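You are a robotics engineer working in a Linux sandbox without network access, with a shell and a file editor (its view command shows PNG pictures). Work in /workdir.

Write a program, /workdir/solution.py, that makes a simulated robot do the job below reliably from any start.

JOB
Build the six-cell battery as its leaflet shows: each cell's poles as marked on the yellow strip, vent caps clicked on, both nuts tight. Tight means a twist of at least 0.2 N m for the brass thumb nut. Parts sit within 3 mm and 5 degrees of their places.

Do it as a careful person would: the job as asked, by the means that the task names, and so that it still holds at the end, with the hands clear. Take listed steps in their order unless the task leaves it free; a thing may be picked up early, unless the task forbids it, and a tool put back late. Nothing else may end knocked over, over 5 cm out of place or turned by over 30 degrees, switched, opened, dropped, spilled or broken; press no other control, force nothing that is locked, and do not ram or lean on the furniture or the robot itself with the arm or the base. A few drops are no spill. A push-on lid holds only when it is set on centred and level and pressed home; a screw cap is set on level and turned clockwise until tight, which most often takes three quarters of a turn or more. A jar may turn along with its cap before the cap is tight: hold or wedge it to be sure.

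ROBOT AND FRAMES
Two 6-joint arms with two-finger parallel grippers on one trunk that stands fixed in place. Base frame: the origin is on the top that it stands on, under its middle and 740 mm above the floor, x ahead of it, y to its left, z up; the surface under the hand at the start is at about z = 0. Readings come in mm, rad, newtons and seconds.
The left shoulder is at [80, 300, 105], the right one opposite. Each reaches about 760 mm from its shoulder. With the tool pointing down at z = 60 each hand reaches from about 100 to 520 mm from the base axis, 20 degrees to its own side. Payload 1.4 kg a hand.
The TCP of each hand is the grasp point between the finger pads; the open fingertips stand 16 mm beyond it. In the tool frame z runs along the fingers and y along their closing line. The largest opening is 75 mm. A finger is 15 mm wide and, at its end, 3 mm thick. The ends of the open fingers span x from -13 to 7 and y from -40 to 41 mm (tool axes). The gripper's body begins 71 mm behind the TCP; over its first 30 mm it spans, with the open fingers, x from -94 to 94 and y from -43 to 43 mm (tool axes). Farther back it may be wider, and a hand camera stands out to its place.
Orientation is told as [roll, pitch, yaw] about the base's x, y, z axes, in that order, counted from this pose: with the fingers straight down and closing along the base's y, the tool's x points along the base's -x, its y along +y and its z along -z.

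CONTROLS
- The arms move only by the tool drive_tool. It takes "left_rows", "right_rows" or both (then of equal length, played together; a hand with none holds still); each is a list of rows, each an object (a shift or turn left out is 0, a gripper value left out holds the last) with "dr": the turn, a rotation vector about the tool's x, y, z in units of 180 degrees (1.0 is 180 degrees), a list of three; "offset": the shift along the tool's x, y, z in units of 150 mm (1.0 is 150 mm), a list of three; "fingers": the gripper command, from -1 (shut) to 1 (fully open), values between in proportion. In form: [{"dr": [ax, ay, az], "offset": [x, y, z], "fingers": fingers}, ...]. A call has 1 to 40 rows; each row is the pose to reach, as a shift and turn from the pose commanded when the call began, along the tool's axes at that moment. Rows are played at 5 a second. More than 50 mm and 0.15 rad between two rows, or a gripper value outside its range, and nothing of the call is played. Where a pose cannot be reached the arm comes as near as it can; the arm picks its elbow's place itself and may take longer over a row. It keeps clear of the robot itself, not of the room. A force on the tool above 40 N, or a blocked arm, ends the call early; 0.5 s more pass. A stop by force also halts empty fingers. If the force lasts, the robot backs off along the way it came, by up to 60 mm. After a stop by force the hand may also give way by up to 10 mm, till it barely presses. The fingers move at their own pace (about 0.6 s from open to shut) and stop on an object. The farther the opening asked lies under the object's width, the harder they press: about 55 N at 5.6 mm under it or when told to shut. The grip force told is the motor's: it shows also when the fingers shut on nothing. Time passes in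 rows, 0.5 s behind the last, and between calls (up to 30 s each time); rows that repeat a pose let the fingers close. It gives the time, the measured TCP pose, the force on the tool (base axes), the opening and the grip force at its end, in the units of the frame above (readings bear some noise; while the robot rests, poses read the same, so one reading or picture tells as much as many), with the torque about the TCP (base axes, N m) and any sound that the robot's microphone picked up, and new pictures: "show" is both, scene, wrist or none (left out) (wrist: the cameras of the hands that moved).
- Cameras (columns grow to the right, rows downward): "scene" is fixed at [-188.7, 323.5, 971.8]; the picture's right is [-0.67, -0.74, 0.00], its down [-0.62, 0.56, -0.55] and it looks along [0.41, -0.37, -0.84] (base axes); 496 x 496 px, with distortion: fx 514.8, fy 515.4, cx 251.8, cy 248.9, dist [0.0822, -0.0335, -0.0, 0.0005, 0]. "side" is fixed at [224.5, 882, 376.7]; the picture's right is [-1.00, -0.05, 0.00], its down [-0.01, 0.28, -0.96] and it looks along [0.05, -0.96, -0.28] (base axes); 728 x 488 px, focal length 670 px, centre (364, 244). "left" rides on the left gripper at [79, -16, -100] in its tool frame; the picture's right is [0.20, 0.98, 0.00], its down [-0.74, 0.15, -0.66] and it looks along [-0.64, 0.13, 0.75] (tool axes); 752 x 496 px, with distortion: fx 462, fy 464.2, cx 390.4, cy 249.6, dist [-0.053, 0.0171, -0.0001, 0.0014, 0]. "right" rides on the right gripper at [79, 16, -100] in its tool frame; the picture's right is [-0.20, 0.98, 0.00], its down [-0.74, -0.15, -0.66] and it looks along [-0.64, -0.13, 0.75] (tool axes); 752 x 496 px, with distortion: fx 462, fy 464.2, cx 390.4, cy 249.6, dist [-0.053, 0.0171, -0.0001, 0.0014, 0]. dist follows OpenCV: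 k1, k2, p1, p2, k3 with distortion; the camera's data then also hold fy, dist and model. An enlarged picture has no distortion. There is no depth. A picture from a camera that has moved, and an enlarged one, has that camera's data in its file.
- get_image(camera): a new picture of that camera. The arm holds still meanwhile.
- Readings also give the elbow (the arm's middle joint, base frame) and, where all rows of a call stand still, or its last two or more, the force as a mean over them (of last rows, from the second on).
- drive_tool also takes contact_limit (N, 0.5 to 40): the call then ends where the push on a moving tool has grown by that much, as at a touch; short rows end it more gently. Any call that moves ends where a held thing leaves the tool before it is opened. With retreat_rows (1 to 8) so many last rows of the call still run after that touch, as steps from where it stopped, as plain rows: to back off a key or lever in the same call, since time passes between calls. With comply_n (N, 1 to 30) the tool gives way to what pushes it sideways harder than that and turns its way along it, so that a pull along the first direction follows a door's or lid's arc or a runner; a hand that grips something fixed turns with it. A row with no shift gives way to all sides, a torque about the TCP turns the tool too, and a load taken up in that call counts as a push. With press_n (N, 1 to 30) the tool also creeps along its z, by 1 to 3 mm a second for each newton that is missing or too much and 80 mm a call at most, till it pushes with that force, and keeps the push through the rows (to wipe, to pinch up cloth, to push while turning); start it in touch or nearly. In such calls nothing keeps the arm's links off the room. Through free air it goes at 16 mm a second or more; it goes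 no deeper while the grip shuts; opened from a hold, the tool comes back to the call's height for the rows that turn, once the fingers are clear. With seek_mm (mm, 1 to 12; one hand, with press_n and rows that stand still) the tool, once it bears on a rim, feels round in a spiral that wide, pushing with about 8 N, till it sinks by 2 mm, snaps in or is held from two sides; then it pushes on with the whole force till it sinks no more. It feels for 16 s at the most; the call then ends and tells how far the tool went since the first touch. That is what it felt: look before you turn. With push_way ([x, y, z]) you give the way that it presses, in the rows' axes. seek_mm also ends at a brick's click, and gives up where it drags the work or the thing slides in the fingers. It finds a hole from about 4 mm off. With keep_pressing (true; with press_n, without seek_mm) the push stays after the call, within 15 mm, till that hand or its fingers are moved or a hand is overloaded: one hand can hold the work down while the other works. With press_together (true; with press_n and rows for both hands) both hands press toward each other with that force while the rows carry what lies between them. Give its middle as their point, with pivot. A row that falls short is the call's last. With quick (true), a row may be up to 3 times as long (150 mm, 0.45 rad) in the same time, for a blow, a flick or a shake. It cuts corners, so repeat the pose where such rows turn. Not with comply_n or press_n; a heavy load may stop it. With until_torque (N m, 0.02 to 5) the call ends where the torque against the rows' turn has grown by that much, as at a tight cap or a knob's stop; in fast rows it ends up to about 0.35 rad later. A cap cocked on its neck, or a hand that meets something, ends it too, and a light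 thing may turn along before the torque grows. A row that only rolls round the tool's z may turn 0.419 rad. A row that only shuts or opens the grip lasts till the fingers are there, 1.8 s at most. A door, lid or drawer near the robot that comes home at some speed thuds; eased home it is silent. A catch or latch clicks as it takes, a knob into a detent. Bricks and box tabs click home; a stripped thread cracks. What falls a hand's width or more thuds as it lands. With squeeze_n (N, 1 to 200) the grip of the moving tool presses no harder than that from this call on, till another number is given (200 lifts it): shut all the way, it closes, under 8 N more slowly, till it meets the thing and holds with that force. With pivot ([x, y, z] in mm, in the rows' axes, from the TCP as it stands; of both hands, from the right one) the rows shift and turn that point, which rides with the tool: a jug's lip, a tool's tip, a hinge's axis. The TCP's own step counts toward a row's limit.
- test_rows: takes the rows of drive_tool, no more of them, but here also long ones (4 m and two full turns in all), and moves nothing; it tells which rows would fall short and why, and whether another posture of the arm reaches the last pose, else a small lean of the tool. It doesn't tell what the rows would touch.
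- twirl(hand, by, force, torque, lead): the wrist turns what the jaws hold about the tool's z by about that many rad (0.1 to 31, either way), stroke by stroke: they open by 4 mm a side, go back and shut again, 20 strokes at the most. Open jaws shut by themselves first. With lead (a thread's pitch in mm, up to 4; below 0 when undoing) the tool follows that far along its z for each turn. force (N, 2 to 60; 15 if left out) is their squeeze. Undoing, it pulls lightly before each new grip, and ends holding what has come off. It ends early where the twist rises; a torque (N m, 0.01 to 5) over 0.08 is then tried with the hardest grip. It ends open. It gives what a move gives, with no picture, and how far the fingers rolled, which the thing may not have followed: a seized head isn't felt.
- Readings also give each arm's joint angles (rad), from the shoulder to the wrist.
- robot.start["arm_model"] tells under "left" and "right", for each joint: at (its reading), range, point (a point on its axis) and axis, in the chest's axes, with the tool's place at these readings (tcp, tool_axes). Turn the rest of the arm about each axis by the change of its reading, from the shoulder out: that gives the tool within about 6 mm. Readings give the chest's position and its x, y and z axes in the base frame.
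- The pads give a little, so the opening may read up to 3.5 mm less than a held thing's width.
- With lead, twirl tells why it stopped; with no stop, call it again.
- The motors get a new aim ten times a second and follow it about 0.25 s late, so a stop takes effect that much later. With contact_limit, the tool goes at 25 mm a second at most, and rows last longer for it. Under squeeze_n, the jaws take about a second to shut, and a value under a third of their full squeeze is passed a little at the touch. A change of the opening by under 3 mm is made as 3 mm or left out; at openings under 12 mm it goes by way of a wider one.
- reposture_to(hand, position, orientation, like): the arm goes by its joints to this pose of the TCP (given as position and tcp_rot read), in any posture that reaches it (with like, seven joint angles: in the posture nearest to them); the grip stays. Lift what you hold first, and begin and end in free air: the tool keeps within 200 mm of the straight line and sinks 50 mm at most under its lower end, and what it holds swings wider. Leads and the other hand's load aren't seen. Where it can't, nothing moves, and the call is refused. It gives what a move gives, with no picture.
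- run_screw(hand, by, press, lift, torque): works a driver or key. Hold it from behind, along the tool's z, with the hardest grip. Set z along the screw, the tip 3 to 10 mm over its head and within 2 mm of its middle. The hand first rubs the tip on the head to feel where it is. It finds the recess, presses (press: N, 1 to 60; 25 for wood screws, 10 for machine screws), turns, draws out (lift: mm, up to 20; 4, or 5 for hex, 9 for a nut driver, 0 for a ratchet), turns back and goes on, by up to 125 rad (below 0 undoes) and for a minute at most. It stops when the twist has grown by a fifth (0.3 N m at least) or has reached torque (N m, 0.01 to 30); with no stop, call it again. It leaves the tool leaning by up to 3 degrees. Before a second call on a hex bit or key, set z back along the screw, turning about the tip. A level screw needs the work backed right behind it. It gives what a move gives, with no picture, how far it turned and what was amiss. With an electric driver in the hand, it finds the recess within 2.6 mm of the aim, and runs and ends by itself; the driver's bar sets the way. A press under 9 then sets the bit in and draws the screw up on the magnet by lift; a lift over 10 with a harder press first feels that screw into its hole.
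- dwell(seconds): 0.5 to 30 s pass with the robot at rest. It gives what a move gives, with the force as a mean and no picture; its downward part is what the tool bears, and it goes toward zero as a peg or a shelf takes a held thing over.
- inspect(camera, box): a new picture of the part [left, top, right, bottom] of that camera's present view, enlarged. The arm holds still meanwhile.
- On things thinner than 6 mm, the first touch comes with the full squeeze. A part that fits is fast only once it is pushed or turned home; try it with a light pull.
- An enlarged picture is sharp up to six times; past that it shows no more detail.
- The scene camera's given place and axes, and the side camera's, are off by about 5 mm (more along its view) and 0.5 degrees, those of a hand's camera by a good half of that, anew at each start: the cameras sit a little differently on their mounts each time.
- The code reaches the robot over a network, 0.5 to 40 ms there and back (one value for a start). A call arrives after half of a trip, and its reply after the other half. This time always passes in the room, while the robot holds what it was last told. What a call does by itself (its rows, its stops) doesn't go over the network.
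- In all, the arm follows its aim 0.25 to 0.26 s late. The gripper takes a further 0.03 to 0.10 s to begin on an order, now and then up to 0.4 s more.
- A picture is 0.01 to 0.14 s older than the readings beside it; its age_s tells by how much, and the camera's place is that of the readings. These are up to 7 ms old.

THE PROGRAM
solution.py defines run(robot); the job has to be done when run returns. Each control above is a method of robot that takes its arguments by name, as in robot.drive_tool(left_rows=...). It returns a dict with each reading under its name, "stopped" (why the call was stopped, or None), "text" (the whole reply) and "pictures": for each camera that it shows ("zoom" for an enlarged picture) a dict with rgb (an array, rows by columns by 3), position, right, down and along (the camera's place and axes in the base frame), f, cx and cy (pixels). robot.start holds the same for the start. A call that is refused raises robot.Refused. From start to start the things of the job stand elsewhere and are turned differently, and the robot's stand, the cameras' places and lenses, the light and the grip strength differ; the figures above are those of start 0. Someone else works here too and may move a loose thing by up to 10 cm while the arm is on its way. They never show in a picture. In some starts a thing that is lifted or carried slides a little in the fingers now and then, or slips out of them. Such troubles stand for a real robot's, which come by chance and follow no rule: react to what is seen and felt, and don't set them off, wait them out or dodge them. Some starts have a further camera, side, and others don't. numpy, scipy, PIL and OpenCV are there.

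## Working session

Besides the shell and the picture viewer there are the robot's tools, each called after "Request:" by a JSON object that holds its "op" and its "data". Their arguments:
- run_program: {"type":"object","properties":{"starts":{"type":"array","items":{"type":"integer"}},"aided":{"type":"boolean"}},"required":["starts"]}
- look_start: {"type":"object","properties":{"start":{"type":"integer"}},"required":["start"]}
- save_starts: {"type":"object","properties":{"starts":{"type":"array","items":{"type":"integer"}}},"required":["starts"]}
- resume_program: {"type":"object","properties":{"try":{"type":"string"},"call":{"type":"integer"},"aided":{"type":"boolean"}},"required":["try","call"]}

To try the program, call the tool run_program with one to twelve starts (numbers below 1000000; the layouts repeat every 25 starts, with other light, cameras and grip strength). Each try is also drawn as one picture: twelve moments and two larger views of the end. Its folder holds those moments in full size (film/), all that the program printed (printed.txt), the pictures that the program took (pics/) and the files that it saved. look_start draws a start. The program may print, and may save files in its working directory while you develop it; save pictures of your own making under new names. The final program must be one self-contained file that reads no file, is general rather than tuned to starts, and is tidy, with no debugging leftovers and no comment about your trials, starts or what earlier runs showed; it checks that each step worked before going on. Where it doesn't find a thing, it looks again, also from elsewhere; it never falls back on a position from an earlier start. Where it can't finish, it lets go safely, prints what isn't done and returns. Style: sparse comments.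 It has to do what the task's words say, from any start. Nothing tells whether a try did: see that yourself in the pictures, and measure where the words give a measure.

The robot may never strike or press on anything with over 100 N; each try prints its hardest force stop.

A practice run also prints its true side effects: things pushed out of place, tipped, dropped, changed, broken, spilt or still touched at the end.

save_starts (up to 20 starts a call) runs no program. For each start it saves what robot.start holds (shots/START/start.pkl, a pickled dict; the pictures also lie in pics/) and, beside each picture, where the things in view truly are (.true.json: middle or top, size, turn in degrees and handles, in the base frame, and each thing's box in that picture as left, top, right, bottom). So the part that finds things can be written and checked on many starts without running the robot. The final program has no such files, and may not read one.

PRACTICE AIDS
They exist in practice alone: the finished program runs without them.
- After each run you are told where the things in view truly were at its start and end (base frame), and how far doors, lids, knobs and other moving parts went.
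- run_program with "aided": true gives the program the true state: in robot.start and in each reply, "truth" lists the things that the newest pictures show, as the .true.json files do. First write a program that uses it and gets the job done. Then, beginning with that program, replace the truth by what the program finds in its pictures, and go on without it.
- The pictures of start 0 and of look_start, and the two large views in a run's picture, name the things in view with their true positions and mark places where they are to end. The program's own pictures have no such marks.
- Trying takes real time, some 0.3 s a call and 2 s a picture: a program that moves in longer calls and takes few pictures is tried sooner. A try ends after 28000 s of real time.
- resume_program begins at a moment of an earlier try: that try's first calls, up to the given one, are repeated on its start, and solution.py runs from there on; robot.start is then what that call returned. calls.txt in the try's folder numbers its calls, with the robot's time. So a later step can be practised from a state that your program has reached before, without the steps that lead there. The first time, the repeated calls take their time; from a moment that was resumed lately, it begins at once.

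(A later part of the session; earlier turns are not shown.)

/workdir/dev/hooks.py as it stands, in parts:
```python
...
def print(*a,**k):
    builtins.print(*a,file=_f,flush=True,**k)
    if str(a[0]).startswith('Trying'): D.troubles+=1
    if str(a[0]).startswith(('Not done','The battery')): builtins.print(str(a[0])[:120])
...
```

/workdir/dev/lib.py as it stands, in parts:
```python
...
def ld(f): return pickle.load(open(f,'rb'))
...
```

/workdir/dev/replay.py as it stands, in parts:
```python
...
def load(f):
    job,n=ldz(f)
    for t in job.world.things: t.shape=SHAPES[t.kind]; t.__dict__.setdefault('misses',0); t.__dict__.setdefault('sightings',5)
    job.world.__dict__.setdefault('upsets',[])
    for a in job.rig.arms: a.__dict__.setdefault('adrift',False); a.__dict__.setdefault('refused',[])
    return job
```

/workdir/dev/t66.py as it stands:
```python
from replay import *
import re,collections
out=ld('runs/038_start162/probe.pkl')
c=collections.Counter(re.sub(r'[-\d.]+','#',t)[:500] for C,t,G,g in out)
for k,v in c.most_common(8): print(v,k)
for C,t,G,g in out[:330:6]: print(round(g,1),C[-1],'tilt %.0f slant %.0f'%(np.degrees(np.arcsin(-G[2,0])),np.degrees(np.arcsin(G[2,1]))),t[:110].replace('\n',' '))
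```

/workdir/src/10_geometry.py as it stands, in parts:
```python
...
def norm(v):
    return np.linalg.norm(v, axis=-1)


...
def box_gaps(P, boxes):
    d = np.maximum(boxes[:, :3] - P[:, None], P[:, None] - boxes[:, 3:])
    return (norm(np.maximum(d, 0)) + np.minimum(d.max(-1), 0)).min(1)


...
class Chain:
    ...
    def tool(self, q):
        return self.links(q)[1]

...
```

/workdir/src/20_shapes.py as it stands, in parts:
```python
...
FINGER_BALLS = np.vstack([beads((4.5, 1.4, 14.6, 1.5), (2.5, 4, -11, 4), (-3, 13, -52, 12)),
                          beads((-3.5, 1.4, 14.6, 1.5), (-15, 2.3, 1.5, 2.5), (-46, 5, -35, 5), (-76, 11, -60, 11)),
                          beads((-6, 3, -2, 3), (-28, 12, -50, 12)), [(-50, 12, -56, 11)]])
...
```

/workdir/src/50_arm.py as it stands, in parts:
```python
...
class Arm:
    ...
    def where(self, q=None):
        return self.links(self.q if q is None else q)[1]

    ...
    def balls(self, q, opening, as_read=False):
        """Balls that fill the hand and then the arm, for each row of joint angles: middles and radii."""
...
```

```bash
cd /workdir && export OMP_NUM_THREADS=1 && python3 dev/t66.py | cut -c1-420 | head -50; tail -40 runs/038_start162/solution.py; ls runs/039* runs/040* | head -40; cat dev/t67.py
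```

```text
60 every row is in reach
18 right hand would fall short: row #, #, #, #, # (row #: the arm would meet the robot's body; short by # mm and # rad; no clear posture reaches the last pose from here)
17 right hand would fall short: row #, #, #, # (row #: the arm would meet the robot's body; short by # mm and # rad; no clear posture reaches the last pose from here)
17 right hand would fall short: row #, #, #, #, #, #, #, #, #, #, #, #, #, #, #, #, #, #, #, #, #, #, #, #, #, #, #, #, #, #, #, #, #, #, #, #, #, #, #, # (row #: the arm would meet the robot's body; short by # mm and # rad; no clear posture reaches the last pose from here)
16 right hand would fall short: row #, #, #, #, #, # (row #: the arm would meet the robot's body; short by # mm and # rad; no clear posture reaches the last pose from here)
13 right hand would fall short: row #, #, #, #, #, #, #, #, #, #, #, #, #, #, #, #, #, #, #, #, #, #, #, #, #, #, #, #, #, #, #, #, #, #, #, #, #, # (row #: the arm would meet the robot's body; short by # mm and # rad; no clear posture reaches the last pose from here)
11 right hand would fall short: row #, #, # (row #: the arm would meet the robot's body; short by # mm and # rad; no clear posture reaches the last pose from here)
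11 right hand would fall short: row #, #, #, #, #, #, # (row #: the arm would meet the robot's body; short by # mm and # rad; no clear posture reaches the last pose from here)
8.8 [2.65 0.34 2.34 1.36 0.34 0.91] tilt -21 slant 45 every row is in reach
7.3 [2.68 0.51 2.27 1.4  0.32 0.84] tilt -30 slant 45 every row is in reach
5.6 [2.7  0.65 2.21 1.5  0.31 0.8 ] tilt -38 slant 45 every row is in reach
4.4 [2.72 0.62 2.22 1.47 0.27 0.64] tilt -44 slant 36 every row is in reach
3.4 [2.75 0.59 2.23 1.44 0.23 0.49] tilt -51 slant 27 every row is in reach
2.0 [2.91 0.58 2.22 1.43 0.14 0.35] tilt -55 slant 18 every row is in reach
1.6 [ 2.88  0.57  2.23  1.42  0.03 -0.13] tilt -59 slant -9 every row is in reach
0.9 [ 2.71  0.62  2.22  1.48 -0.02 -0.62] tilt -44 slant -36 right hand would fall short: row 40 (row 40: the arm would meet the robot's body; short by 4.0 mm and 0.017 ra
0.0 [ 2.34  0.63  2.27  1.47  0.06 -0.81] tilt -38 slant -45 right hand would fall short: row 38, 39, 40 (row 38: the arm would meet the robot's body; short by 4.0 mm and 
-0.2 [ 2.75  0.57  2.24  1.41  0.07 -0.15] tilt -59 slant -9 right hand would fall short: row 40 (row 40: the arm would meet the robot's body; short by 5.0 mm and 0.017 ra
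-0.6 [ 2.76  0.52  2.26  1.42 -0.08 -0.84] tilt -30 slant -45 right hand would fall short: row 39, 40 (row 39: the arm would meet the robot's body; short by 3.0 mm and 0.01
-1.3 [ 2.31  0.59  2.29  1.44  0.1  -0.67] tilt -44 slant -36 right hand would fall short: row 37, 38, 39, 40 (row 37: the arm would meet the robot's body; short by 4.0 mm 
-1.5 [2.95 0.22 2.37 1.36 0.27 1.14] tilt -11 slant 45 right hand would fall short: row 40 (row 40: the arm would meet the robot's body; short by 4.0 mm and 0.017 ra
-1.9 [ 2.52  0.56  2.26  1.41  0.1  -0.34] tilt -55 slant -18 right hand would fall short: row 37, 38, 39, 40 (row 37: the arm would meet the robot's body; short by 4.0 mm 
-2.2 [ 2.25  0.53  2.32  1.38  0.18 -0.38] tilt -55 slant -18 right hand would fall short: row 35, 36, 37, 38, 39, 40 (row 35: the arm would meet the robot's body; short by
-2.4 [ 2.46  0.55  2.29  1.37  0.2  -0.04] tilt -60 slant 0 right hand would fall short: row 37, 38, 39, 40 (row 37: the arm would meet the robot's body; short by 4.0 mm 
-2.7 [ 2.36  0.53  2.3   1.37  0.19 -0.21] tilt -59 slant -9 right hand would fall short: row 35, 36, 37, 38, 39, 40 (row 35: the arm would meet the robot's body; short by
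-3.0 [ 2.68  0.35  2.33  1.38 -0.07 -0.97] tilt -21 slant -45 right hand would fall short: row 37, 38, 39, 40 (row 37: the arm would meet the robot's body; short by 5.0 mm 
-3.3 [ 2.8   0.36  2.32  1.39 -0.11 -0.94] tilt -21 slant -45 right hand would fall short: row 37, 38, 39, 40 (row 37: the arm would meet the robot's body; short by 5.0 mm 
-3.4 [ 2.4   0.37  2.37  1.31  0.08 -0.61] tilt -39 slant -27 right hand would fall short: row 35, 36, 37, 38, 39, 40 (row 35: the arm would meet the robot's body; short by
-3.8 [ 2.51  0.2   2.41  1.37 -0.04 -1.2 ] tilt -11 slant -45 right hand would fall short: row 35, 36, 37, 38, 39, 40 (row 35: the arm would meet the robot's body; short by
-4.1 [ 2.28  0.29  2.43  1.23  0.18 -0.31] tilt -44 slant -9 right hand would fall short: row 36, 37, 38, 39, 40 (row 36: the arm would meet the robot's body; short by 3.0
-4.3 [ 2.48  0.34  2.38  1.28  0.1  -0.43] tilt -42 slant -18 right hand would fall short: row 36, 37, 38, 39, 40 (row 36: the arm would meet the robot's body; short by 4.0
-4.4 [ 2.41  0.31  2.4   1.24  0.15 -0.28] tilt -44 slant -9 right hand would fall short: row 38, 39, 40 (row 38: the arm would meet the robot's body; short by 5.0 mm and 
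-4.6 [ 2.62  0.25  2.38  1.33 -0.03 -0.85] tilt -24 slant -36 right hand would fall short: row 36, 37, 38, 39, 40 (row 36: the arm would meet the robot's body; short by 4.0
-4.9 [ 2.87  0.26  2.36  1.33 -0.11 -0.78] tilt -24 slant -36 right hand would fall short: row 36, 37, 38, 39, 40 (row 36: the arm would meet the robot's body; short by 4.0
-5.9 [ 2.85  0.17  2.38  1.49 -0.16 -1.81] tilt 19 slant -45 right hand would fall short: row 38, 39, 40 (row 38: the arm would meet the robot's body; short by 5.0 mm and 
-6.7 [-2.38  0.57  2.35  1.41 -0.09  0.8 ] tilt -44 slant 36 right hand would fall short: row 3, 34, 35, 36, 37, 38, 39, 40 (row 3: the arm would meet the robot's body; sh
-8.2 [-2.26  0.54  2.39  1.35 -0.41 -0.45] tilt -44 slant -36 right hand would fall short: row 3, 34, 35, 36, 37, 38, 39, 40 (row 3: the arm would meet the robot's body; sh
-9.6 [ 2.73  0.34  2.36  1.25  0.11 -0.03] tilt -45 slant 0 every row is in reach
-11.0 [ 2.51  0.    2.51  1.17  0.15 -0.16] tilt -30 slant 0 right hand would fall short: row 39, 40 (row 39: the arm would meet the robot's body; short by 4.0 mm and 0.01
-12.8 [-2.37  0.27  2.46  1.34 -0.03  1.2 ] tilt -21 slant 45 right hand would fall short: row 4, 32, 33, 34, 35, 36, 37, 38, 39, 40 (row 4: joint 6 at its end (1 is at the
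-14.1 [ 2.68 -0.07  2.49  1.29  0.36  1.13] tilt -0 slant 36 right hand would fall short: row 32, 33, 34, 35, 36, 37, 38, 39, 40 (row 32: the arm would meet the robot's bo
-14.9 [ 2.97 -0.04  2.46  1.41 -0.21 -1.67] tilt 16 slant -36 right hand would fall short: row 33, 34, 35, 36, 37, 38, 39, 40 (row 33: the arm would meet the robot's body; 
-16.6 [-2.55 -0.18  2.57  1.25 -0.41 -0.83] tilt -0 slant -36 right hand would fall short: row 3, 4, 5, 6, 7, 8, 9, 10, 11, 12, 13, 14, 15, 16, 17, 18, 19, 20, 21, 22, 23, 
-17.7 [2.25 0.53 2.33 1.36 0.33 0.25] tilt -55 slant 18 right hand would fall short: row 29, 30, 31, 32, 33, 34, 35, 36, 37, 38, 39, 40 (row 29: the arm would meet th
-18.9 [2.34 0.19 2.45 1.26 0.4  0.64] tilt -24 slant 36 right hand would fall short: row 21, 22, 23, 24, 25, 26, 27, 28, 29, 30, 31, 32, 33, 34, 35, 36, 37, 38, 39, 4
-19.7 [ 2.51 -0.09  2.52  1.27 -0.01 -0.97] tilt -13 slant -27 right hand would fall short: row 27, 28, 29, 30, 31, 32, 33, 34, 35, 36, 37, 38, 39, 40 (row 27: the arm would
-20.7 [ 2.68 -0.19  2.53  1.41  0.38  1.89] tilt 25 slant 27 right hand would fall short: row 27, 28, 29, 30, 31, 32, 33, 34, 35, 36, 37, 38, 39, 40 (row 27: the arm would
-21.4 [ 2.27 -0.21  2.58  1.28  0.49  1.15] tilt 8 slant 36 right hand would fall short: row 23, 24, 25, 26, 27, 28, 29, 30, 31, 32, 33, 34, 35, 36, 37, 38, 39, 40 (row 2
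-22.5 [ 2.36 -0.39  2.64  1.15  0.15 -0.38] tilt -15 slant 0 right hand would fall short: row 11, 12, 13, 14, 15, 16, 17, 18, 19, 20, 21, 22, 23, 24, 25, 26, 27, 28, 29, 3
-23.4 [-2.5  -0.15  2.58  1.28 -0.    1.2 ] tilt -13 slant 27 right hand would fall short: row 3, 24, 25, 26, 27, 28, 29, 30, 31, 32, 33, 34, 35, 36, 37, 38, 39, 40 (row 3:
    except Exception as e: print(traceback.format_exc()); builtins.print(repr(e))
    print('END',D.n,D.t,'real %.0f'%(time.time()-D.t0)); finish(job)
TQ=[]
@wrapm(Job,'torque')
def _(old,s,*a):
    r=old(s,*a); TQ.append(r); return r
def _w(s,r,arm,nut,*a):
    t=np.array(TQ); TQ.clear(); return 'torque %.2f h %.2f %s'%(r,nut.T[2,3]-NUT_SEAT,(100*t).round().astype(int))
tell(Job,'wring',_w)
tell(Planner,'stroke',lambda s,r,*a:'%s %d deg tilt %.0f'%(r[0].name,5*len(r[1])-5,tiltof(r[1][0])))
@wrapm(Job,'screw')
def _(old,s,p,l):
    dump(s,'job%04d.pkl'%D.n); print('SCREW',p.name,l,D.n,D.t); return old(s,p,l)
@wrapm(Job,'recover')
def _(old,s):
    dump(s,'job%04d.pkl'%D.n); print('RECOVER',D.n,D.t,[(a.name,a.where()[:3,3].round(),a.width) for a in s.rig.arms if abs(a.q-a.rest).max()>.1]); return old(s)
def finish(job):
    pickle.dump(D.log,open('log.pkl','wb')); dump(job,'end.pkl')
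    if D.tints: np.save('tints.npy',np.vstack(D.tints))
@wrapm(Job,'watch')
def _(old,s,arm,part,place):
    r=old(s,arm,part,place)
    if place.holder and part.kind in ('cover','nut'):
        b=place.base().guess(); c=s.belief.cov((b@(inv(b.T)@part.where())).inv()@part.guess()); d=np.sqrt(np.diag(c)); n=nudge_of(inv(place.where())@part.where())
        print('   watch',r,'sd',d[:3],d[3:]/DEG,'rel',n[:3],n[3:]/DEG)
    return r
def run(robot):
    job=resumed(robot,'/workdir/runs/037_start162/job0385.pkl'); rig=job.rig; arm=rig.arms[1]; part=job.world.loose('cap')[0]
    rig.glide(arm,[np.r_[arm.q[0],-0.5,1.8,1.3,0,0],np.r_[2.0,-0.3,1.8,1.3,0,0],np.r_[2.85,-0.1,2.0,1.45,0,0]])
    grips=Grips('cap',[(0,16,2.3)],(-60,-45,-30,-15,0,10,20,28,34,39,43,48),slants=range(-45,46,9))
    Ts=(part.where()@np.array([flat(0,0,a*DEG) for a in range(0,360,10)]))[:,None]@grips.poses
    Q,room=arm.solve(Ts); s,g=np.nonzero(room>.03); Q=Q[s,g]
    gaps=arm.own_gaps(Q,*arm.balls(Q,24)); order=np.argsort(-gaps); print(len(Q),gaps[order[:400:20]])
    out=[]
    for i in np.r_[order[:150],order[150:900:4]]:
        q=Q[i]; mid=np.r_[q[0],arm.aimed[1:4],q[4:]]; top=np.r_[q[0],q[1]-.1,q[2]-.2,min(q[3]+.1,1.5),q[4:]]
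        C=np.vstack([np.linspace(arm.aimed,mid,5)[1:],np.linspace(mid,top,4)[1:],np.linspace(top,q,34)[1:]]); arm.opening=24
        r=robot.test_rows(right_rows=arm.rows(C)); out.append((C,r['text'],grips.poses[g[i]],gaps[i]))
    print(list(r)); print(r)
    pickle.dump(out,open('probe.pkl','wb'))
runs/039_start162:
calls.txt
end.pkl
film
film.png
job0385.pkl
job0387.pkl
job0389.pkl
job0401.pkl
job0403.pkl
job0406.pkl
job0408.pkl
job0418.pkl
job0420.pkl
job0423.pkl
job0425.pkl
job0428.pkl
job0430.pkl
job0433.pkl
job0435.pkl
job0445.pkl
job0447.pkl
job0456.pkl
job0458.pkl
job0461.pkl
log.pkl
log.txt
pics
printed.txt
solution.py
tints.npy
v0387.jpg
v0389.jpg
v0391.jpg
v0393.jpg
v0403.jpg
v0405.jpg
v0408.jpg
v0410.jpg
v0420.jpg
from replay import *
import re
from scipy.optimize import least_squares
start=ld('shots/1/start.pkl'); arm=Arm(Belief(),start,'right')
S1,OK1=ld('dev/self.pkl'); S2,OK2=ld('dev/self2.pkl'); print(S1.shape,np.shape(OK1),S2.shape,np.shape(OK2))
S3,OK3=[],[]
for C,t,G,g in ld('runs/038_start162/probe.pkl'):
    if 'every' in t: OK3.append(C[-1]); continue
    m=re.search(r"\(row (\d+): the arm would meet the robot's body; short by ([\d.]+) mm",t)
    if m and int(m[1])>10 and float(m[2])<6:
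        k=int(m[1])-1; s=np.r_[0,np.cumsum(norm(np.diff(arm.chain.tool(C)[:,:3,3],axis=0)))]
        S3.append(between(np.array([s[k]-float(m[2])]),s,C)[0]); 
S3,OK3=np.array(S3),np.array(OK3); print(len(S3),len(OK3))
def comps(S,w):
    P,r=arm.balls(S,w,True); hand,shoulder,upper=P[:,:-14],P[:,-6,None],(P[:,-1]-P[:,-6])[:,None]
    t=np.clip(((hand-shoulder)*upper).sum(-1)/264**2,0,1); core=r*np.where((r>12.5)&(np.arange(len(r))<len(r)-14),.6,1)
    a=norm(hand-shoulder-t[...,None]*upper)-np.interp(t,(0,.6,1),(50,30,41))-core[:-14]
    f=box_gaps(abs(hand-arm.chain.base*(1,1,0)).reshape(-1,3),arm.FOOT).reshape(a.shape)-core[:-14]
    return a,f,(pole_gaps(P)-core).min(1),t,hand
for nm,S,w in(('S1',S1,40),('S2',S2,35),('S3',S3,24),('OK3',OK3,24)):
    a,f,p,t,hand=comps(S,w); G=np.array([a.min(1),f.min(1),p])
    for k in range(3):
        m=G.argmin(0)==k
        if m.any(): print(nm,k,m.sum(),np.percentile(G[k,m],[0,5,25,50,75,95,100]))
    if nm in('S3','OK3'):
        for i in range(0,len(S),8 if nm=='S3' else 3): print('   ',G[:2,i],a[i].argmin(),'t %.2f'%t[i,a[i].argmin()],f[i].argmin(),(hand[i,f[i].argmin()]-arm.chain.base*(1,1,0)).round(),S[i])
pickle.dump((S3,OK3),open('dev/self3.pkl','wb'))
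print(len(FINGER_BALLS)); print(np.c_[np.arange(len(FINGER_BALLS)),FINGER_BALLS].round(1)[::2]); print(np.c_[2*len(FINGER_BALLS)+np.arange(len(arm.body)),arm.body].round())
```

```bash
cd /workdir && export OMP_NUM_THREADS=1 && cat > dev/t72.py <<'E'
from replay import *
job=load('runs/041_start162/job0390.pkl'); arm=job.rig.arms[1]
def comps(S,w,asread=True):
    P,r=arm.balls(S,w,asread); hand,shoulder,upper=P[:,:-14],P[:,-6,None],(P[:,-1]-P[:,-6])[:,None]
    t=np.clip(((hand-shoulder)*upper).sum(-1)/264**2,0,1); core=r*np.where((r>12.5)&(np.arange(len(r))<len(r)-14),.6,1)
    a=norm(hand-shoulder-t[...,None]*upper)-np.interp(t,(.15,.3,1),(50,39,41))-core[:-14]
    f=box_gaps(abs(hand-arm.chain.base*(1,1,0)).reshape(-1,3),arm.FOOT).reshape(a.shape)-core[:-14]
    s=norm(hand-arm.chain.base*(1,1,.51))-58-core[:-14]
    return [(round(x.min(),1),int(x.argmin()),(hand[0,x.argmin()]-arm.chain.base*(1,1,0)).round()) for x in (a,f,s)]
print(len(FINGER_BALLS),arm.bend.value.round(3),arm.stand.T[:3,3])
for l in ld('runs/041_start162/log.pkl'):
    if l['n'] in (388,390,396,402,403,404,408):
        print(l['n'],'read',arm.chain.tool(l['q'])[:3,3],'true',arm.where(l['q'])[:3,3])
        for w in (35,75): print('   q',w,comps(l['q'],w)); 
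        for w in (35,75): print('   C',w,comps(l['C'][-1],w)); 
E
cd dev && cd .. && PYTHONPATH=$PYTHONPATH:dev python3 dev/t72.py
```

```text
32 [ 0.01  0.   -0.   -0.03 -0.03 -0.05 -0.    0.   -0.   -0.01 -0.    0.  ] [  52.19 -300.52  102.89]
388 read [ -25.  -304.1   43.1] true [ -36.79 -299.68   34.98]
   q 35 [(np.float64(15.7), 85, array([-80., -23., 179.])), (np.float64(23.8), 32, array([-64.,   3.,  32.])), (np.float64(8.3), 32, array([-64.,   3.,  32.]))]
   q 75 [(np.float64(13.3), 39, array([-68.,  43.,  68.])), (np.float64(11.1), 32, array([-52.,  18.,  32.])), (np.float64(-0.5), 32, array([-52.,  18.,  32.]))]
   C 35 [(np.float64(12.6), 85, array([-79., -21., 176.])), (np.float64(22.2), 32, array([-63.,   5.,  29.])), (np.float64(8.0), 32, array([-63.,   5.,  29.]))]
   C 75 [(np.float64(12.6), 85, array([-79., -21., 176.])), (np.float64(9.6), 32, array([-50.,  20.,  28.])), (np.float64(0.1), 32, array([-50.,  20.,  28.]))]
390 read [ -24.4 -304.1   42.9] true [ -36.18 -299.68   34.77]
   q 35 [(np.float64(15.4), 85, array([-80., -23., 179.])), (np.float64(23.2), 32, array([-64.,   3.,  32.])), (np.float64(7.7), 32, array([-64.,   3.,  32.]))]
   q 75 [(np.float64(13.0), 39, array([-68.,  43.,  68.])), (np.float64(10.5), 32, array([-51.,  18.,  31.])), (np.float64(-1.0), 32, array([-51.,  18.,  31.]))]
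   C 35 [(np.float64(7.2), 40, array([-77.,  25.,  77.])), (np.float64(16.1), 32, array([-57.,  -4.,  32.])), (np.float64(1.1), 33, array([-59.,  -2.,  36.]))]
   C 75 [(np.float64(3.7), 40, array([-65.,  41.,  76.])), (np.float64(3.7), 32, array([-44.,  11.,  31.])), (np.float64(-8.7), 32, array([-44.,  11.,  31.]))]
396 read [ -30.3 -300.2   49.1] true [ -41.4  -295.13   40.9 ]
   q 35 [(np.float64(12.5), 40, array([-81.,  36.,  82.])), (np.float64(28.3), 32, array([-69.,   2.,  38.])), (np.float64(11.0), 32, array([-69.,   2.,  38.]))]
   q 75 [(np.float64(5.7), 40, array([-65.,  49.,  81.])), (np.float64(12.5), 32, array([-53.,  14.,  37.])), (np.float64(-2.2), 32, array([-53.,  14.,  37.]))]
   C 35 [(np.float64(12.0), 41, array([-78.,  45.,  82.])), (np.float64(22.7), 32, array([-63.,   3.,  30.])), (np.float64(7.7), 33, array([-65.,   6.,  34.]))]
   C 75 [(np.float64(7.0), 40, array([-61.,  50.,  73.])), (np.float64(7.1), 32, array([-48.,  16.,  29.])), (np.float64(-3.9), 33, array([-49.,  19.,  33.]))]
402 read [ -32.3 -295.8   50. ] true [ -42.44 -290.27   41.58]
   q 35 [(np.float64(8.3), 41, array([-76.,  45.,  91.])), (np.float64(30.1), 32, array([-71.,   2.,  39.])), (np.float64(12.2), 34, array([-72.,   8.,  47.]))]
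   q 75 [(np.float64(-1.3), 40, array([-58.,  47.,  82.])), (np.float64(12.1), 32, array([-53.,  10.,  38.])), (np.float64(-4.0), 33, array([-53.,  13.,  43.]))]
   C 35 [(np.float64(4.2), 41, array([-69.,  45.,  83.])), (np.float64(22.1), 39, array([-68.,  31.,  68.])), (np.float64(6.4), 35, array([-66.,  11.,  43.]))]
   C 75 [(np.float64(-3.4), 41, array([-51.,  54.,  82.])), (np.float64(4.4), 38, array([-49.,  33.,  59.])), (np.float64(-8.3), 34, array([-47.,  17.,  38.]))]
403 read [ -32.5 -295.4   50. ] true [ -42.65 -289.86   41.61]
   q 35 [(np.float64(8.5), 41, array([-76.,  46.,  91.])), (np.float64(30.4), 32, array([-71.,   2.,  39.])), (np.float64(12.4), 34, array([-72.,   8.,  47.]))]
   q 75 [(np.float64(-1.0), 40, array([-58.,  47.,  82.])), (np.float64(12.3), 32, array([-53.,  11.,  38.])), (np.float64(-3.7), 33, array([-53.,  14.,  42.]))]
   C 35 [(np.float64(32.6), 34, array([-100.,   12.,  117.])), (np.float64(76.9), 32, array([-100.,    7.,  108.])), (np.float64(54.8), 32, array([-100.,    7.,  108.]))]
   C 75 [(np.float64(15.0), 33, array([-83.,  18., 109.])), (np.float64(61.7), 32, array([-83.,  15., 105.])), (np.float64(38.9), 32, array([-83.,  15., 105.]))]
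404 read [ -32.5 -295.4   50. ] true [ -42.65 -289.86   41.61]
   q 35 [(np.float64(8.5), 41, array([-76.,  46.,  91.])), (np.float64(30.4), 32, array([-71.,   2.,  39.])), (np.float64(12.4), 34, array([-72.,   8.,  47.]))]
   q 75 [(np.float64(-1.0), 40, array([-58.,  47.,  82.])), (np.float64(12.3), 32, array([-53.,  11.,  38.])), (np.float64(-3.7), 33, array([-53.,  14.,  42.]))]
   C 35 [(np.float64(7.0), 39, array([-76.,  34.,  98.])), (np.float64(31.9), 32, array([-72.,   5.,  62.])), (np.float64(13.5), 32, array([-72.,   5.,  62.]))]
   C 75 [(np.float64(-5.2), 38, array([-58.,  36.,  89.])), (np.float64(13.9), 32, array([-54.,  14.,  61.])), (np.float64(-3.1), 32, array([-54.,  14.,  61.]))]
408 read [ -34.5 -291.3   56.8] true [ -44.77 -285.63   48.55]
   q 35 [(np.float64(9.9), 40, array([-77.,  42.,  90.])), (np.float64(32.6), 32, array([-73.,   6.,  46.])), (np.float64(14.3), 32, array([-73.,   6.,  46.]))]
   q 75 [(np.float64(-0.3), 40, array([-59.,  51.,  89.])), (np.float64(14.5), 32, array([-55.,  15.,  44.])), (np.float64(-1.8), 32, array([-55.,  15.,  44.]))]
   C 35 [(np.float64(9.0), 40, array([-77.,  41.,  93.])), (np.float64(32.5), 32, array([-73.,   5.,  49.])), (np.float64(13.8), 32, array([-73.,   5.,  49.]))]
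   C 75 [(np.float64(-1.6), 40, array([-59.,  49.,  92.])), (np.float64(14.5), 32, array([-55.,  13.,  48.])), (np.float64(-2.7), 32, array([-55.,  13.,  48.]))]
```

```bash
cd /workdir && cat src/60_world.py
```

```text
# ---------------------------------------------------------------- the table and what stands on it

COUNT = dict(leaflet=1, carrier=1, cell=6, cover=1, link=5, cap=6, nut=2)
WEIGHT = dict(cell=1.5, cover=0.8, link=0.2, cap=0.02, nut=0.5)
# To find a part: its telling stuff, the least area of that (mm2), turns to try, how far to look round it, in what steps.
CLUES = dict(leaflet=(PAPER, 9000, np.arange(-24, 25, 8), (70, 130), 14), carrier=(BLUE, 2500, np.arange(0, 180, 8), (100, 20), 10),
             cell=(RED, 120, np.arange(0, 360, 20), (8, 8), 4), cover=(BLACK, 450, np.arange(0, 180, 9), (30, 6), 6),
             link=(ORANGE, 90, np.arange(0, 180, 15), (5, 5), 2.5), cap=(YELLOW, 60, [0], (4, 4), 2),
             nut=(BRASS, 100, [0], (8, 8), 2))
# How a part that has fallen over can lie on the table: the axes that it tips about, and the angles.
FALLEN = dict(cell=([X, -X, Y, -Y], [90]), cap=([Y], [90, 180]), nut=([Y], [47, 90, 180]), link=([X], [90, 180]), cover=([X], [120]))


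def tipped(kind, angles):
    return [SHAPES[kind].laid(axis, deg) for deg in angles for axis in FALLEN[kind][0][:4 if deg else 1]]


def corners(box):
    return np.array([(x, y, z) for x in box[[0, 3]] for y in box[[1, 4]] for z in box[[2, 5]]])


class Thing(Frame):
    """A part. Its pose counts from its holder: a hand, another part, or (None) the table."""

    def __init__(self, belief, kind, T, cov):
        super().__init__(belief, T, cov)
        self.kind, self.shape, self.holder, self.lost, self.fit = kind, SHAPES[kind], None, False, None
        self.failures = self.moves = self.sightings = self.misses = 0

    def guess(self):
        return super().guess() if self.holder is None else self.holder.guess() @ super().guess()

    def where(self):
        return self.T if self.holder is None else self.holder.where() @ self.T

    def pass_to(self, holder):
        self.become(self.guess() if holder is None else holder.guess().inv() @ self.guess())
        self.holder = holder

    def middle(self):
        return move(self.where(), self.shape.middle)

    def fallen(self):
        return lean(self.where()) > 20 * DEG

    def resting(self, mm, deg, up=0.05, tilt=0.05):
        """The covariance of a part that may have slid and turned on the table."""
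        A = adjoint(inv(self.where()) @ pose(self.middle()))
        return A @ spread((mm, mm, up), (tilt, tilt, deg)) @ A.T

    def sliding(self, mm, deg):
        """The covariance of a held part that may have slid between the fingers."""
        A = adjoint(inv(self.T) @ pose(6 * Z))
        return A @ spread((mm, 1, mm), (3, deg, 3)) @ A.T


class Floor:
    """Which squares of the table have been seen bare, or covered by something that is no part."""
    STEP, ORIGIN = 10.0, np.array([-90.0, -900])

    def __init__(self):
        self.grid = np.dstack([np.moveaxis(np.indices((88, 180)), 0, -1) * self.STEP + self.ORIGIN, np.zeros((88, 180))])
        self.votes, self.searched = np.zeros((88, 180)), np.zeros((2, 88, 180))
        self.lo, self.hi = np.array([-999, -440.0]), np.array([600, 440.0])
        self.survey()

    def at(self, layer, P):
        i = np.clip(np.rint((P[..., :2] - self.ORIGIN) / self.STEP), 0, np.array(layer.shape) - 1).astype(int)
        return layer[i[..., 0], i[..., 1]]

    def inside(self, mm):
        return ((self.grid[..., :2] > self.lo + mm) & (self.grid[..., :2] < self.hi - mm)).all(-1)

    def near(self, thing, mm):
        middle, size, angle = cv2.minAreaRect(np.float32(move(thing.where(), thing.shape.bulk)[:, :2]))
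        P = move(inv(flat(*middle, angle * DEG)), self.grid)[..., :2]
        return norm(np.maximum(abs(P) - np.array(size) / 2, 0)) < mm

    def take(self, view, eye, unhidden):
        P = move(inv(eye), self.grid)
        uv, coarse = view.pixels(P), norm(P) / view.focal[0]
        seen = (P[..., 2] > 30) & (view.at(unhidden, uv) > 0) & (norm(P) < 4 * eye[2, 3]) & (coarse < 6)
        t = tint(view.at(view.rgb, uv))
        wood = (abs(t[..., 0] - 0.225) < 0.06) & (abs(t[..., 1] - 0.47) < 0.115) & (t[..., 2] > -1.1)
        self.votes = np.clip(self.votes + seen * np.where(wood, 1.5, -1), -2, 3)
        free = cv2.erode(unhidden, np.ones((15, 15)))
        for searched, height in zip(self.searched, (10, LID)):
            P = move(inv(eye), self.grid + height * Z)
            sharp = np.clip(1.9 - norm(P) / view.focal[0], 0, 1) * np.clip(2 * (eye[2, 3] - height) / norm(P), 0, 1)
            searched += (P[..., 2] > 30) * view.at(free, view.pixels(P)) * sharp
        self.survey()

    def survey(self):
        """The table's bounds, beyond which walls may stand, and the heights to keep above."""
        bare = cv2.morphologyEx(np.uint8(self.votes > 0), cv2.MORPH_OPEN, np.ones((3, 3)))
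        _, patch, stats, _ = cv2.connectedComponentsWithStats(cv2.dilate(bare, np.ones((7, 7))))
        bare = bare & (stats[patch, 4] > 500)
        if bare.sum() > 500:
            xs, ys = np.nonzero(bare.sum(1) > 7)[0], np.nonzero(bare.sum(0) > 7)[0]
            self.lo[1], self.hi = min(self.grid[0, ys[0], 1] - 4, -440), np.maximum(self.grid[xs[-1], ys[-1], :2] + 4, (600, 440))
        covered = np.uint8(self.inside(15) & (self.votes < 0) & (self.grid[..., 0] > 180))
        solid = cv2.morphologyEx(covered, cv2.MORPH_OPEN, np.ones((5, 5)))
        self.height = np.where(solid, 100 + 20 * cv2.distanceTransform(solid, cv2.DIST_L2, 3), 0)
        self.apart = np.minimum(cv2.distanceTransform(1 - solid, cv2.DIST_L2, 5), 99) * self.STEP - 5
        self.height = cv2.dilate(self.height, np.ones((9, 9)))


class World:
    def __init__(self, belief):
        self.belief, self.things, self.floor, self.upsets = belief, [], Floor(), []
        self.strip, self.marks = 0.0, np.zeros((2, 6))
        self.scales = {kind: Numbers(belief, np.eye(1) * (0.15 / shape.size) ** 2) for kind, shape in SHAPES.items()}
        self.scales['link'].shift(0.008)

    def all(self, kind):
        return [t for t in self.things if t.kind == kind and not t.lost]

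    def loose(self, kind):
        return [t for t in self.all(kind) if t.holder is None]

    def missing(self):
        return [kind for kind, count in COUNT.items() if len(self.all(kind)) < count]

    def shown(self):
        return [t for t in self.things if not t.lost and not getattr(t.holder, 'lost', False)]

    def forget(self, thing):
        thing.lost = True
        if thing.sightings > 2:
            self.upsets.append((thing.middle()[:2], 250))
        self.floor.searched[:, self.floor.near(thing, 110)] = 0
        if thing.kind != 'carrier':
            self.things.remove(thing)
            thing.drop()

    def upset(self, place):
        """Whether things hereabouts may have fallen over."""
        return any(norm(place[:2] - middle) < radius for middle, radius in self.upsets)

    def others(self, eye, but=None):
        return [(t.shape, inv(eye) @ t.where()) for t in self.shown() if t is not but]

    def fit(self, view, camera, thing, extra=0):
        eye = camera()
        guess = eye.inv() @ thing.guess()
        sight, scale = move(guess.T, thing.shape.key), self.scales[thing.kind]
        far, ray = norm(sight), np.r_[sight @ guess.T[:3, :3], 0, 0, 0]
        guess = Guess(pose(scale.value * sight) @ guess.T, guess.A + np.outer(ray, scale.A))
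        blur = spread(far / 900, 0.08 + far / 3000) + np.outer(ray, ray) * (0.2 * far / view.focal[0] / thing.shape.size) ** 2
        fit = Fit(view, thing.shape, guess.T, self.belief.cov(guess) + blur + extra, self.others(eye.T, thing))
        fit.guess, fit.blur = guess, blur
        fit.good = fit.count >= 20 and fit.surprise < 40 and fit.score > min(0.42 + 0.006 * fit.surprise, 0.52)
        return fit

    def accept(self, thing, fit):
        self.belief.learn(fit.guess, fit.pull, fit.info, fit.blur)
        thing.fit, thing.misses, thing.sightings = fit, 0, thing.sightings + 1

    def see(self, view, camera, most=9, wanted=()):
        """Fits the known things that show. Returns those that fitted and those that are plainly not there."""
        eye, sizes = inv(camera().T), {}
        for thing in self.shown():
            thing.fit = None
            uv = view.pixels(move(eye @ thing.where(), thing.shape.edges[::5, :3]))
            shows = view.at(view.clear, uv) > 0
            if (shows.mean() > 0.1 or thing in wanted and shows.sum() > 3) and (thing.kind != 'leaflet' or view.fixed):
                sizes[thing] = norm(np.ptp(uv[shows], axis=0)) * (1.5 if thing.kind == 'carrier' else 1)
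        chosen = sorted(sizes, key=lambda t: (t not in wanted, -sizes[t]))[:most]
        good, failed = [], []
        for thing in sorted(chosen, key=lambda t: (t.kind == 'leaflet', -sizes[t])):
            if sizes[thing] > 14:
                fit = self.fit(view, camera, thing)
                (good if fit.good else failed).append(thing)
                if fit.good:
                    self.accept(thing, fit)
        gone = []
        for thing in failed:
            fit = self.fit(view, camera, thing)
            ways = ([thing.resting(7, 8 if thing.shape.size < 100 else 3)] if thing.holder is None else
                    [thing.sliding(3, 8), thing.sliding(8, 18)] if isinstance(thing.holder, Arm) else [])
            for wider in ways:
                if not fit.good and fit.share > 0.3:
                    wide = self.fit(view, camera, thing, wider)
                    if wide.good and wide.score > max(0.6, fit.score + 0.1):
                        thing.loosen(wider)
                        fit = wide
            if fit.good:
                self.accept(thing, fit)
                good.append(thing)
            elif fit.share > 0.5 and sizes[thing] > 20:
                thing.misses += 1
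                gone += [thing] * bool(fit.score < 0.36 or thing.misses > 3)
        return good, gone

    def find(self, view, camera, kinds):
        """Looks for parts that aren't known yet, wherever their colour shows. A cell that lies may show its black end alone."""
        found, clues = [], [(kind, *CLUES[kind][:2]) for kind in kinds] + [('cell', BLACK, 200)] * ('cell' in kinds)
        for kind, stuff, least in clues:
            weight = view.like(stuff)
            if kind in ('leaflet', 'carrier'):
                weight = cv2.morphologyEx(weight, cv2.MORPH_CLOSE, np.ones((5, 5)))
            for uv, area in sorted(zip(*view.spots(weight, 12)), key=lambda spot: -spot[1])[:14 * (len(self.belief.free) > 11)]:
                eye, ray = camera().T, view.rays(uv)
                down = -(eye[:3, :3] @ ray)[2]
                far = (eye[2, 3] - SHAPES[kind].key[2]) / max(down, 1e-3)
                place, area = move(eye, ray * far), area * (far / view.focal[0]) ** 2
                upset = kind in FALLEN and kind in self.missing() and self.upset(place)
                if down < 0.25 or far < 40 or area < least / (1 + upset) or norm(place[:2]) > 950 or place[0] > 740:
                    continue
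                if stuff != CLUES[kind][0] and not upset:
                    continue
                likely = kind in self.missing() and min([norm(t.middle() - place) for t in self.shown()], default=0) < 350 or kind == 'carrier'
                if kind != 'leaflet' and (far > (0.8, 1.6)[bool(likely)] * view.focal[0] * (1 + SHAPES[kind].size / 40) or area > 25 * least):
                    continue
                first, explained = np.inf, False
                for other in self.shown():
                    T = inv(eye) @ other.where()
                    (depth,), (made_of,) = other.shape.cast(inv(T)[:3, 3], ray[None] @ T[:3, :3], -1.5)
                    sure = other.fit is not None and other.fit.score > 0.6
                    alike = made_of == stuff or sure and other.kind == kind or {made_of, stuff} == {YELLOW, BRASS} and (sure or other.sightings > 2)
                    if other.kind == 'carrier' and depth < np.inf:  # its strip
                        x, y, z = abs(move(inv(T), depth * ray))
                        alike |= x < 130 and 29 < y < 34 and 11 < z < 40
                    explained |= depth < far + 400 if alike else depth < far + 8 and (made_of == PAPER or not upset)
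                    first = min(first, depth)
                if explained:
                    continue
                thing = self.try_out(view, camera, kind, stuff, ray, upset, max(eye[2, 3] - first * down, 0))
                if thing:
                    found.append(self.enter(thing))
                    if COUNT[kind] == 1:
                        break
        return found

    def placings(self, view, eye, kind, stuff, ray, rests, height):
        """Poses on that ray in which a part's colours match the picture, the best first."""
        shape, (yaws, reach, step) = SHAPES[kind], CLUES[kind][2:]
        near = [(s, T) for s, T in self.others(eye) if norm(np.cross(ray, move(T, s.middle))) < s.size + 2 * shape.size]
        shifts = np.mgrid[-reach[0]:reach[0] + 1:step, -reach[1]:reach[1] + 1:step].reshape(2, -1).T
        way, tries = eye[:3, :3] @ ray, []

        def onto_ray(yaw, rest, key):
            T = flat(0, 0, yaw * DEG, height)
            key = move(T @ rest, key)
            T[:2, 3] = (eye[:3, 3] + way * (key[2] - eye[2, 3]) / way[2] - key)[:2]
            return T

        for rest in rests:
            lying = kind in FALLEN and lean(rest) > 0
            for yaw in np.arange(0, 360, np.diff(yaws)[0] if len(yaws) > 1 else 30) if lying and (len(yaws) > 1 or lean(rest) < 3) else yaws:
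                T = onto_ray(yaw, rest, shape.key)
                line = Outline(view, shape, inv(eye) @ T @ rest, near, 100, cut=False)
                if len(line.P) > 15 and (line.inner == stuff).sum() > 2 * lying - 1:
                    T = onto_ray(yaw, rest, line.P[line.inner == stuff].mean(0)) if lying else T
                    uv, n, _ = line.project(view, inv(eye) @ T @ rest)
                    spots = view.pixels(move(inv(eye) @ T, move(rest, line.P) + np.c_[shifts, 0 * shifts[:, 0]][:, None]))
                    score = line.match(view, spots, n, max(1.5, 0.6 * step * view.focal[0] / norm(move(T @ rest, shape.key) - eye[:3, 3])))
                    tries += [(score[i], T @ flat(*shifts[i]) @ rest) for i in np.argsort(-score)[:1 + (shape.size > 100)]]
        return [T for score, T in sorted(tries, key=lambda t: -t[0]) if score > 0.4]

    def try_out(self, view, camera, kind, stuff, ray, upset, height, least=0.62):
        """A part on that ray that fits the picture, if any. Where things are upset it may lie, lean, or be at that height."""
        shape, (yaws, _, step), eye = SHAPES[kind], CLUES[kind][2:], camera().T
        groups = [([pose(R=turn(Y * 29 * DEG * (kind == 'leaflet')))], 0, False, 3 if shape.size > 100 else 2)]
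        if upset:
            groups += [([rest], 0, False, 2) for rest in tipped(kind, FALLEN[kind][1])]
            groups += [(tipped(kind, (0, 30, 60, 90, 120, 180)), h, True, 6) for h in {0, height * (height > 4)}]
        thing, best = Thing(self.belief, kind, np.eye(4), np.zeros((6, 6))), None
        for rests, h, loose, count in groups:
            handicap = loose * (0.04 if shape.size > 50 else 0.1)
            tries = self.placings(view, eye, kind, stuff, ray, rests, h)[:count] if least + handicap < 0.9 else []
            while tries:
                thing.T = tries.pop(0)
                turning = 0.6 * np.diff(yaws)[0] if len(yaws) > 1 else 18 if 0 < lean(thing.T) < 3 else 0.1
                cov = thing.resting(1.2 * step, turning, *(8, 15) * loose) + spread(0, (0, kind == 'leaflet', 0))
                thing.restart(thing.T, cov)
                fit = self.fit(view, camera, thing)
                if loose and fit.score > 0.3:
                    thing.restart(eye @ fit.T, cov := cov / 4)
                    fit = self.fit(view, camera, thing)
                lowest = move(eye @ fit.T, shape.edges[:, :3])[:, 2].min()
                if fit.good and fit.share > 0.45 and fit.score - handicap > least and (not loose or -5 < lowest < h + 25):
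                    best, least = (fit, thing.T, cov), fit.score - handicap + 0.01
                    if kind == 'carrier':
                        tries += [thing.T @ flat(*fit.shift[[0, 1, 5]]) @ flat(k * PITCH, 0) for k in (-1, 0, 1)]
        if best is None:
            return thing.drop()
        thing.restart(*best[1:])
        thing.loosen(thing.resting(60, 10))
        self.accept(thing, best[0])
        return thing

    def rethink(self, view, camera, thing):
        """From afar a small part that has fallen over looks like one that stands; a near picture tells."""
        thing.lost, ray = True, unit(move(inv(camera().T), thing.middle()))
        height = move(thing.where(), thing.shape.bulk)[:, 2].min()
        least = max(thing.fit.score + 0.05, 0.62) if thing.fit else 0.62
        other = self.try_out(view, camera, thing.kind, CLUES[thing.kind][0], ray, True, max(height, 0), least)
        thing.lost = False
        if other and other.where()[:3, 2] @ thing.where()[:3, 2] < 0.94:
            self.forget(thing)
            self.enter(other)
        elif other:
            other.drop()

    def enter(self, thing):
        """Adds a newly found part; a known one that it overlaps must have been moved."""
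        around = self.floor.near(thing, 15 + 0.6 * min(thing.shape.hi[2], 110))
        self.floor.votes[around] = np.maximum(self.floor.votes[around], 0)
        same = [t for t in self.things if t.kind == thing.kind]
        if same and thing.kind == 'carrier':
            flip = flat(0, 0, np.pi * (same[0].T[:2, 0] @ thing.T[:2, 0] < 0))
            same[0].become(thing.guess() @ flip)
            same[0].lost, same[0].fit = False, thing.fit
            thing.drop()
            return same[0]
        same.sort(key=lambda other: norm(other.middle() - thing.middle()))
        stale = [other for other in same if other.holder is None and other.fit is None]
        if same and norm(same[0].middle() - thing.middle()) < 0.9 * min(thing.shape.hi - thing.shape.lo):
            if same[0] not in stale or not same[0].misses:
                thing.drop()
                return same[0]
            self.forget(same[0])
        elif stale and len(same) > COUNT[thing.kind]:
            self.forget(stale[0])
        self.things.append(thing)
        return thing

    def unhidden(self, view, eye):
        layer = view.clear.copy()
        for thing in self.shown():
            T, shape = inv(eye) @ thing.where(), thing.shape
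            for box in shape.hull if thing.kind in ('carrier', 'cover') else [np.r_[shape.lo, shape.hi]]:
                view.hide(move(T, corners(box)), 3, layer)
        return layer

    def read_strip(self, view, eye, carrier):
        """Counts on which long side the yellow strip shows, and which of its marks are red."""
        ring = 7.6 * np.array([(1, 0, 1), (1, 0, -1), (-1, 0, 1), (-1, 0, -1)]) / 2 ** 0.5
        xs = (np.arange(6) - 2.5) * PITCH
        for k, side in enumerate((-1, 1)):
            marks = np.c_[xs, np.full(6, 31.6 * side), np.full(6, 25.3)]
            P = move(inv(eye) @ carrier.where(), marks[:, None] + np.r_[ring, 16 * np.array([X, -X])])
            rays = unit(P).reshape(-1, 3)
            depth = np.min([s.cast(inv(T)[:3, 3], rays @ T[:3, :3])[0] for s, T in self.others(eye)], 0).reshape(6, 6)
            facing = -side * unit(P) @ (inv(eye) @ carrier.where())[:3, 1]
            uv = view.pixels(P)
            shows = (depth > norm(P) - 2) & (view.at(view.clear, uv) > 0) & (facing * view.focal[0] / norm(P) > 0.2)
            t = tint(view.at(view.rgb, uv))
            yellow = shows * np.clip((t[..., 1] - 0.5) * 4, -1, 1)
            self.strip -= side * yellow[:, 4:].sum()
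            self.marks[k] += (shows * np.clip((t[..., 0] - 0.5) * 4, -1, 1))[:, :4].sum(1) * (yellow[:, 4:].sum() > 0)
```

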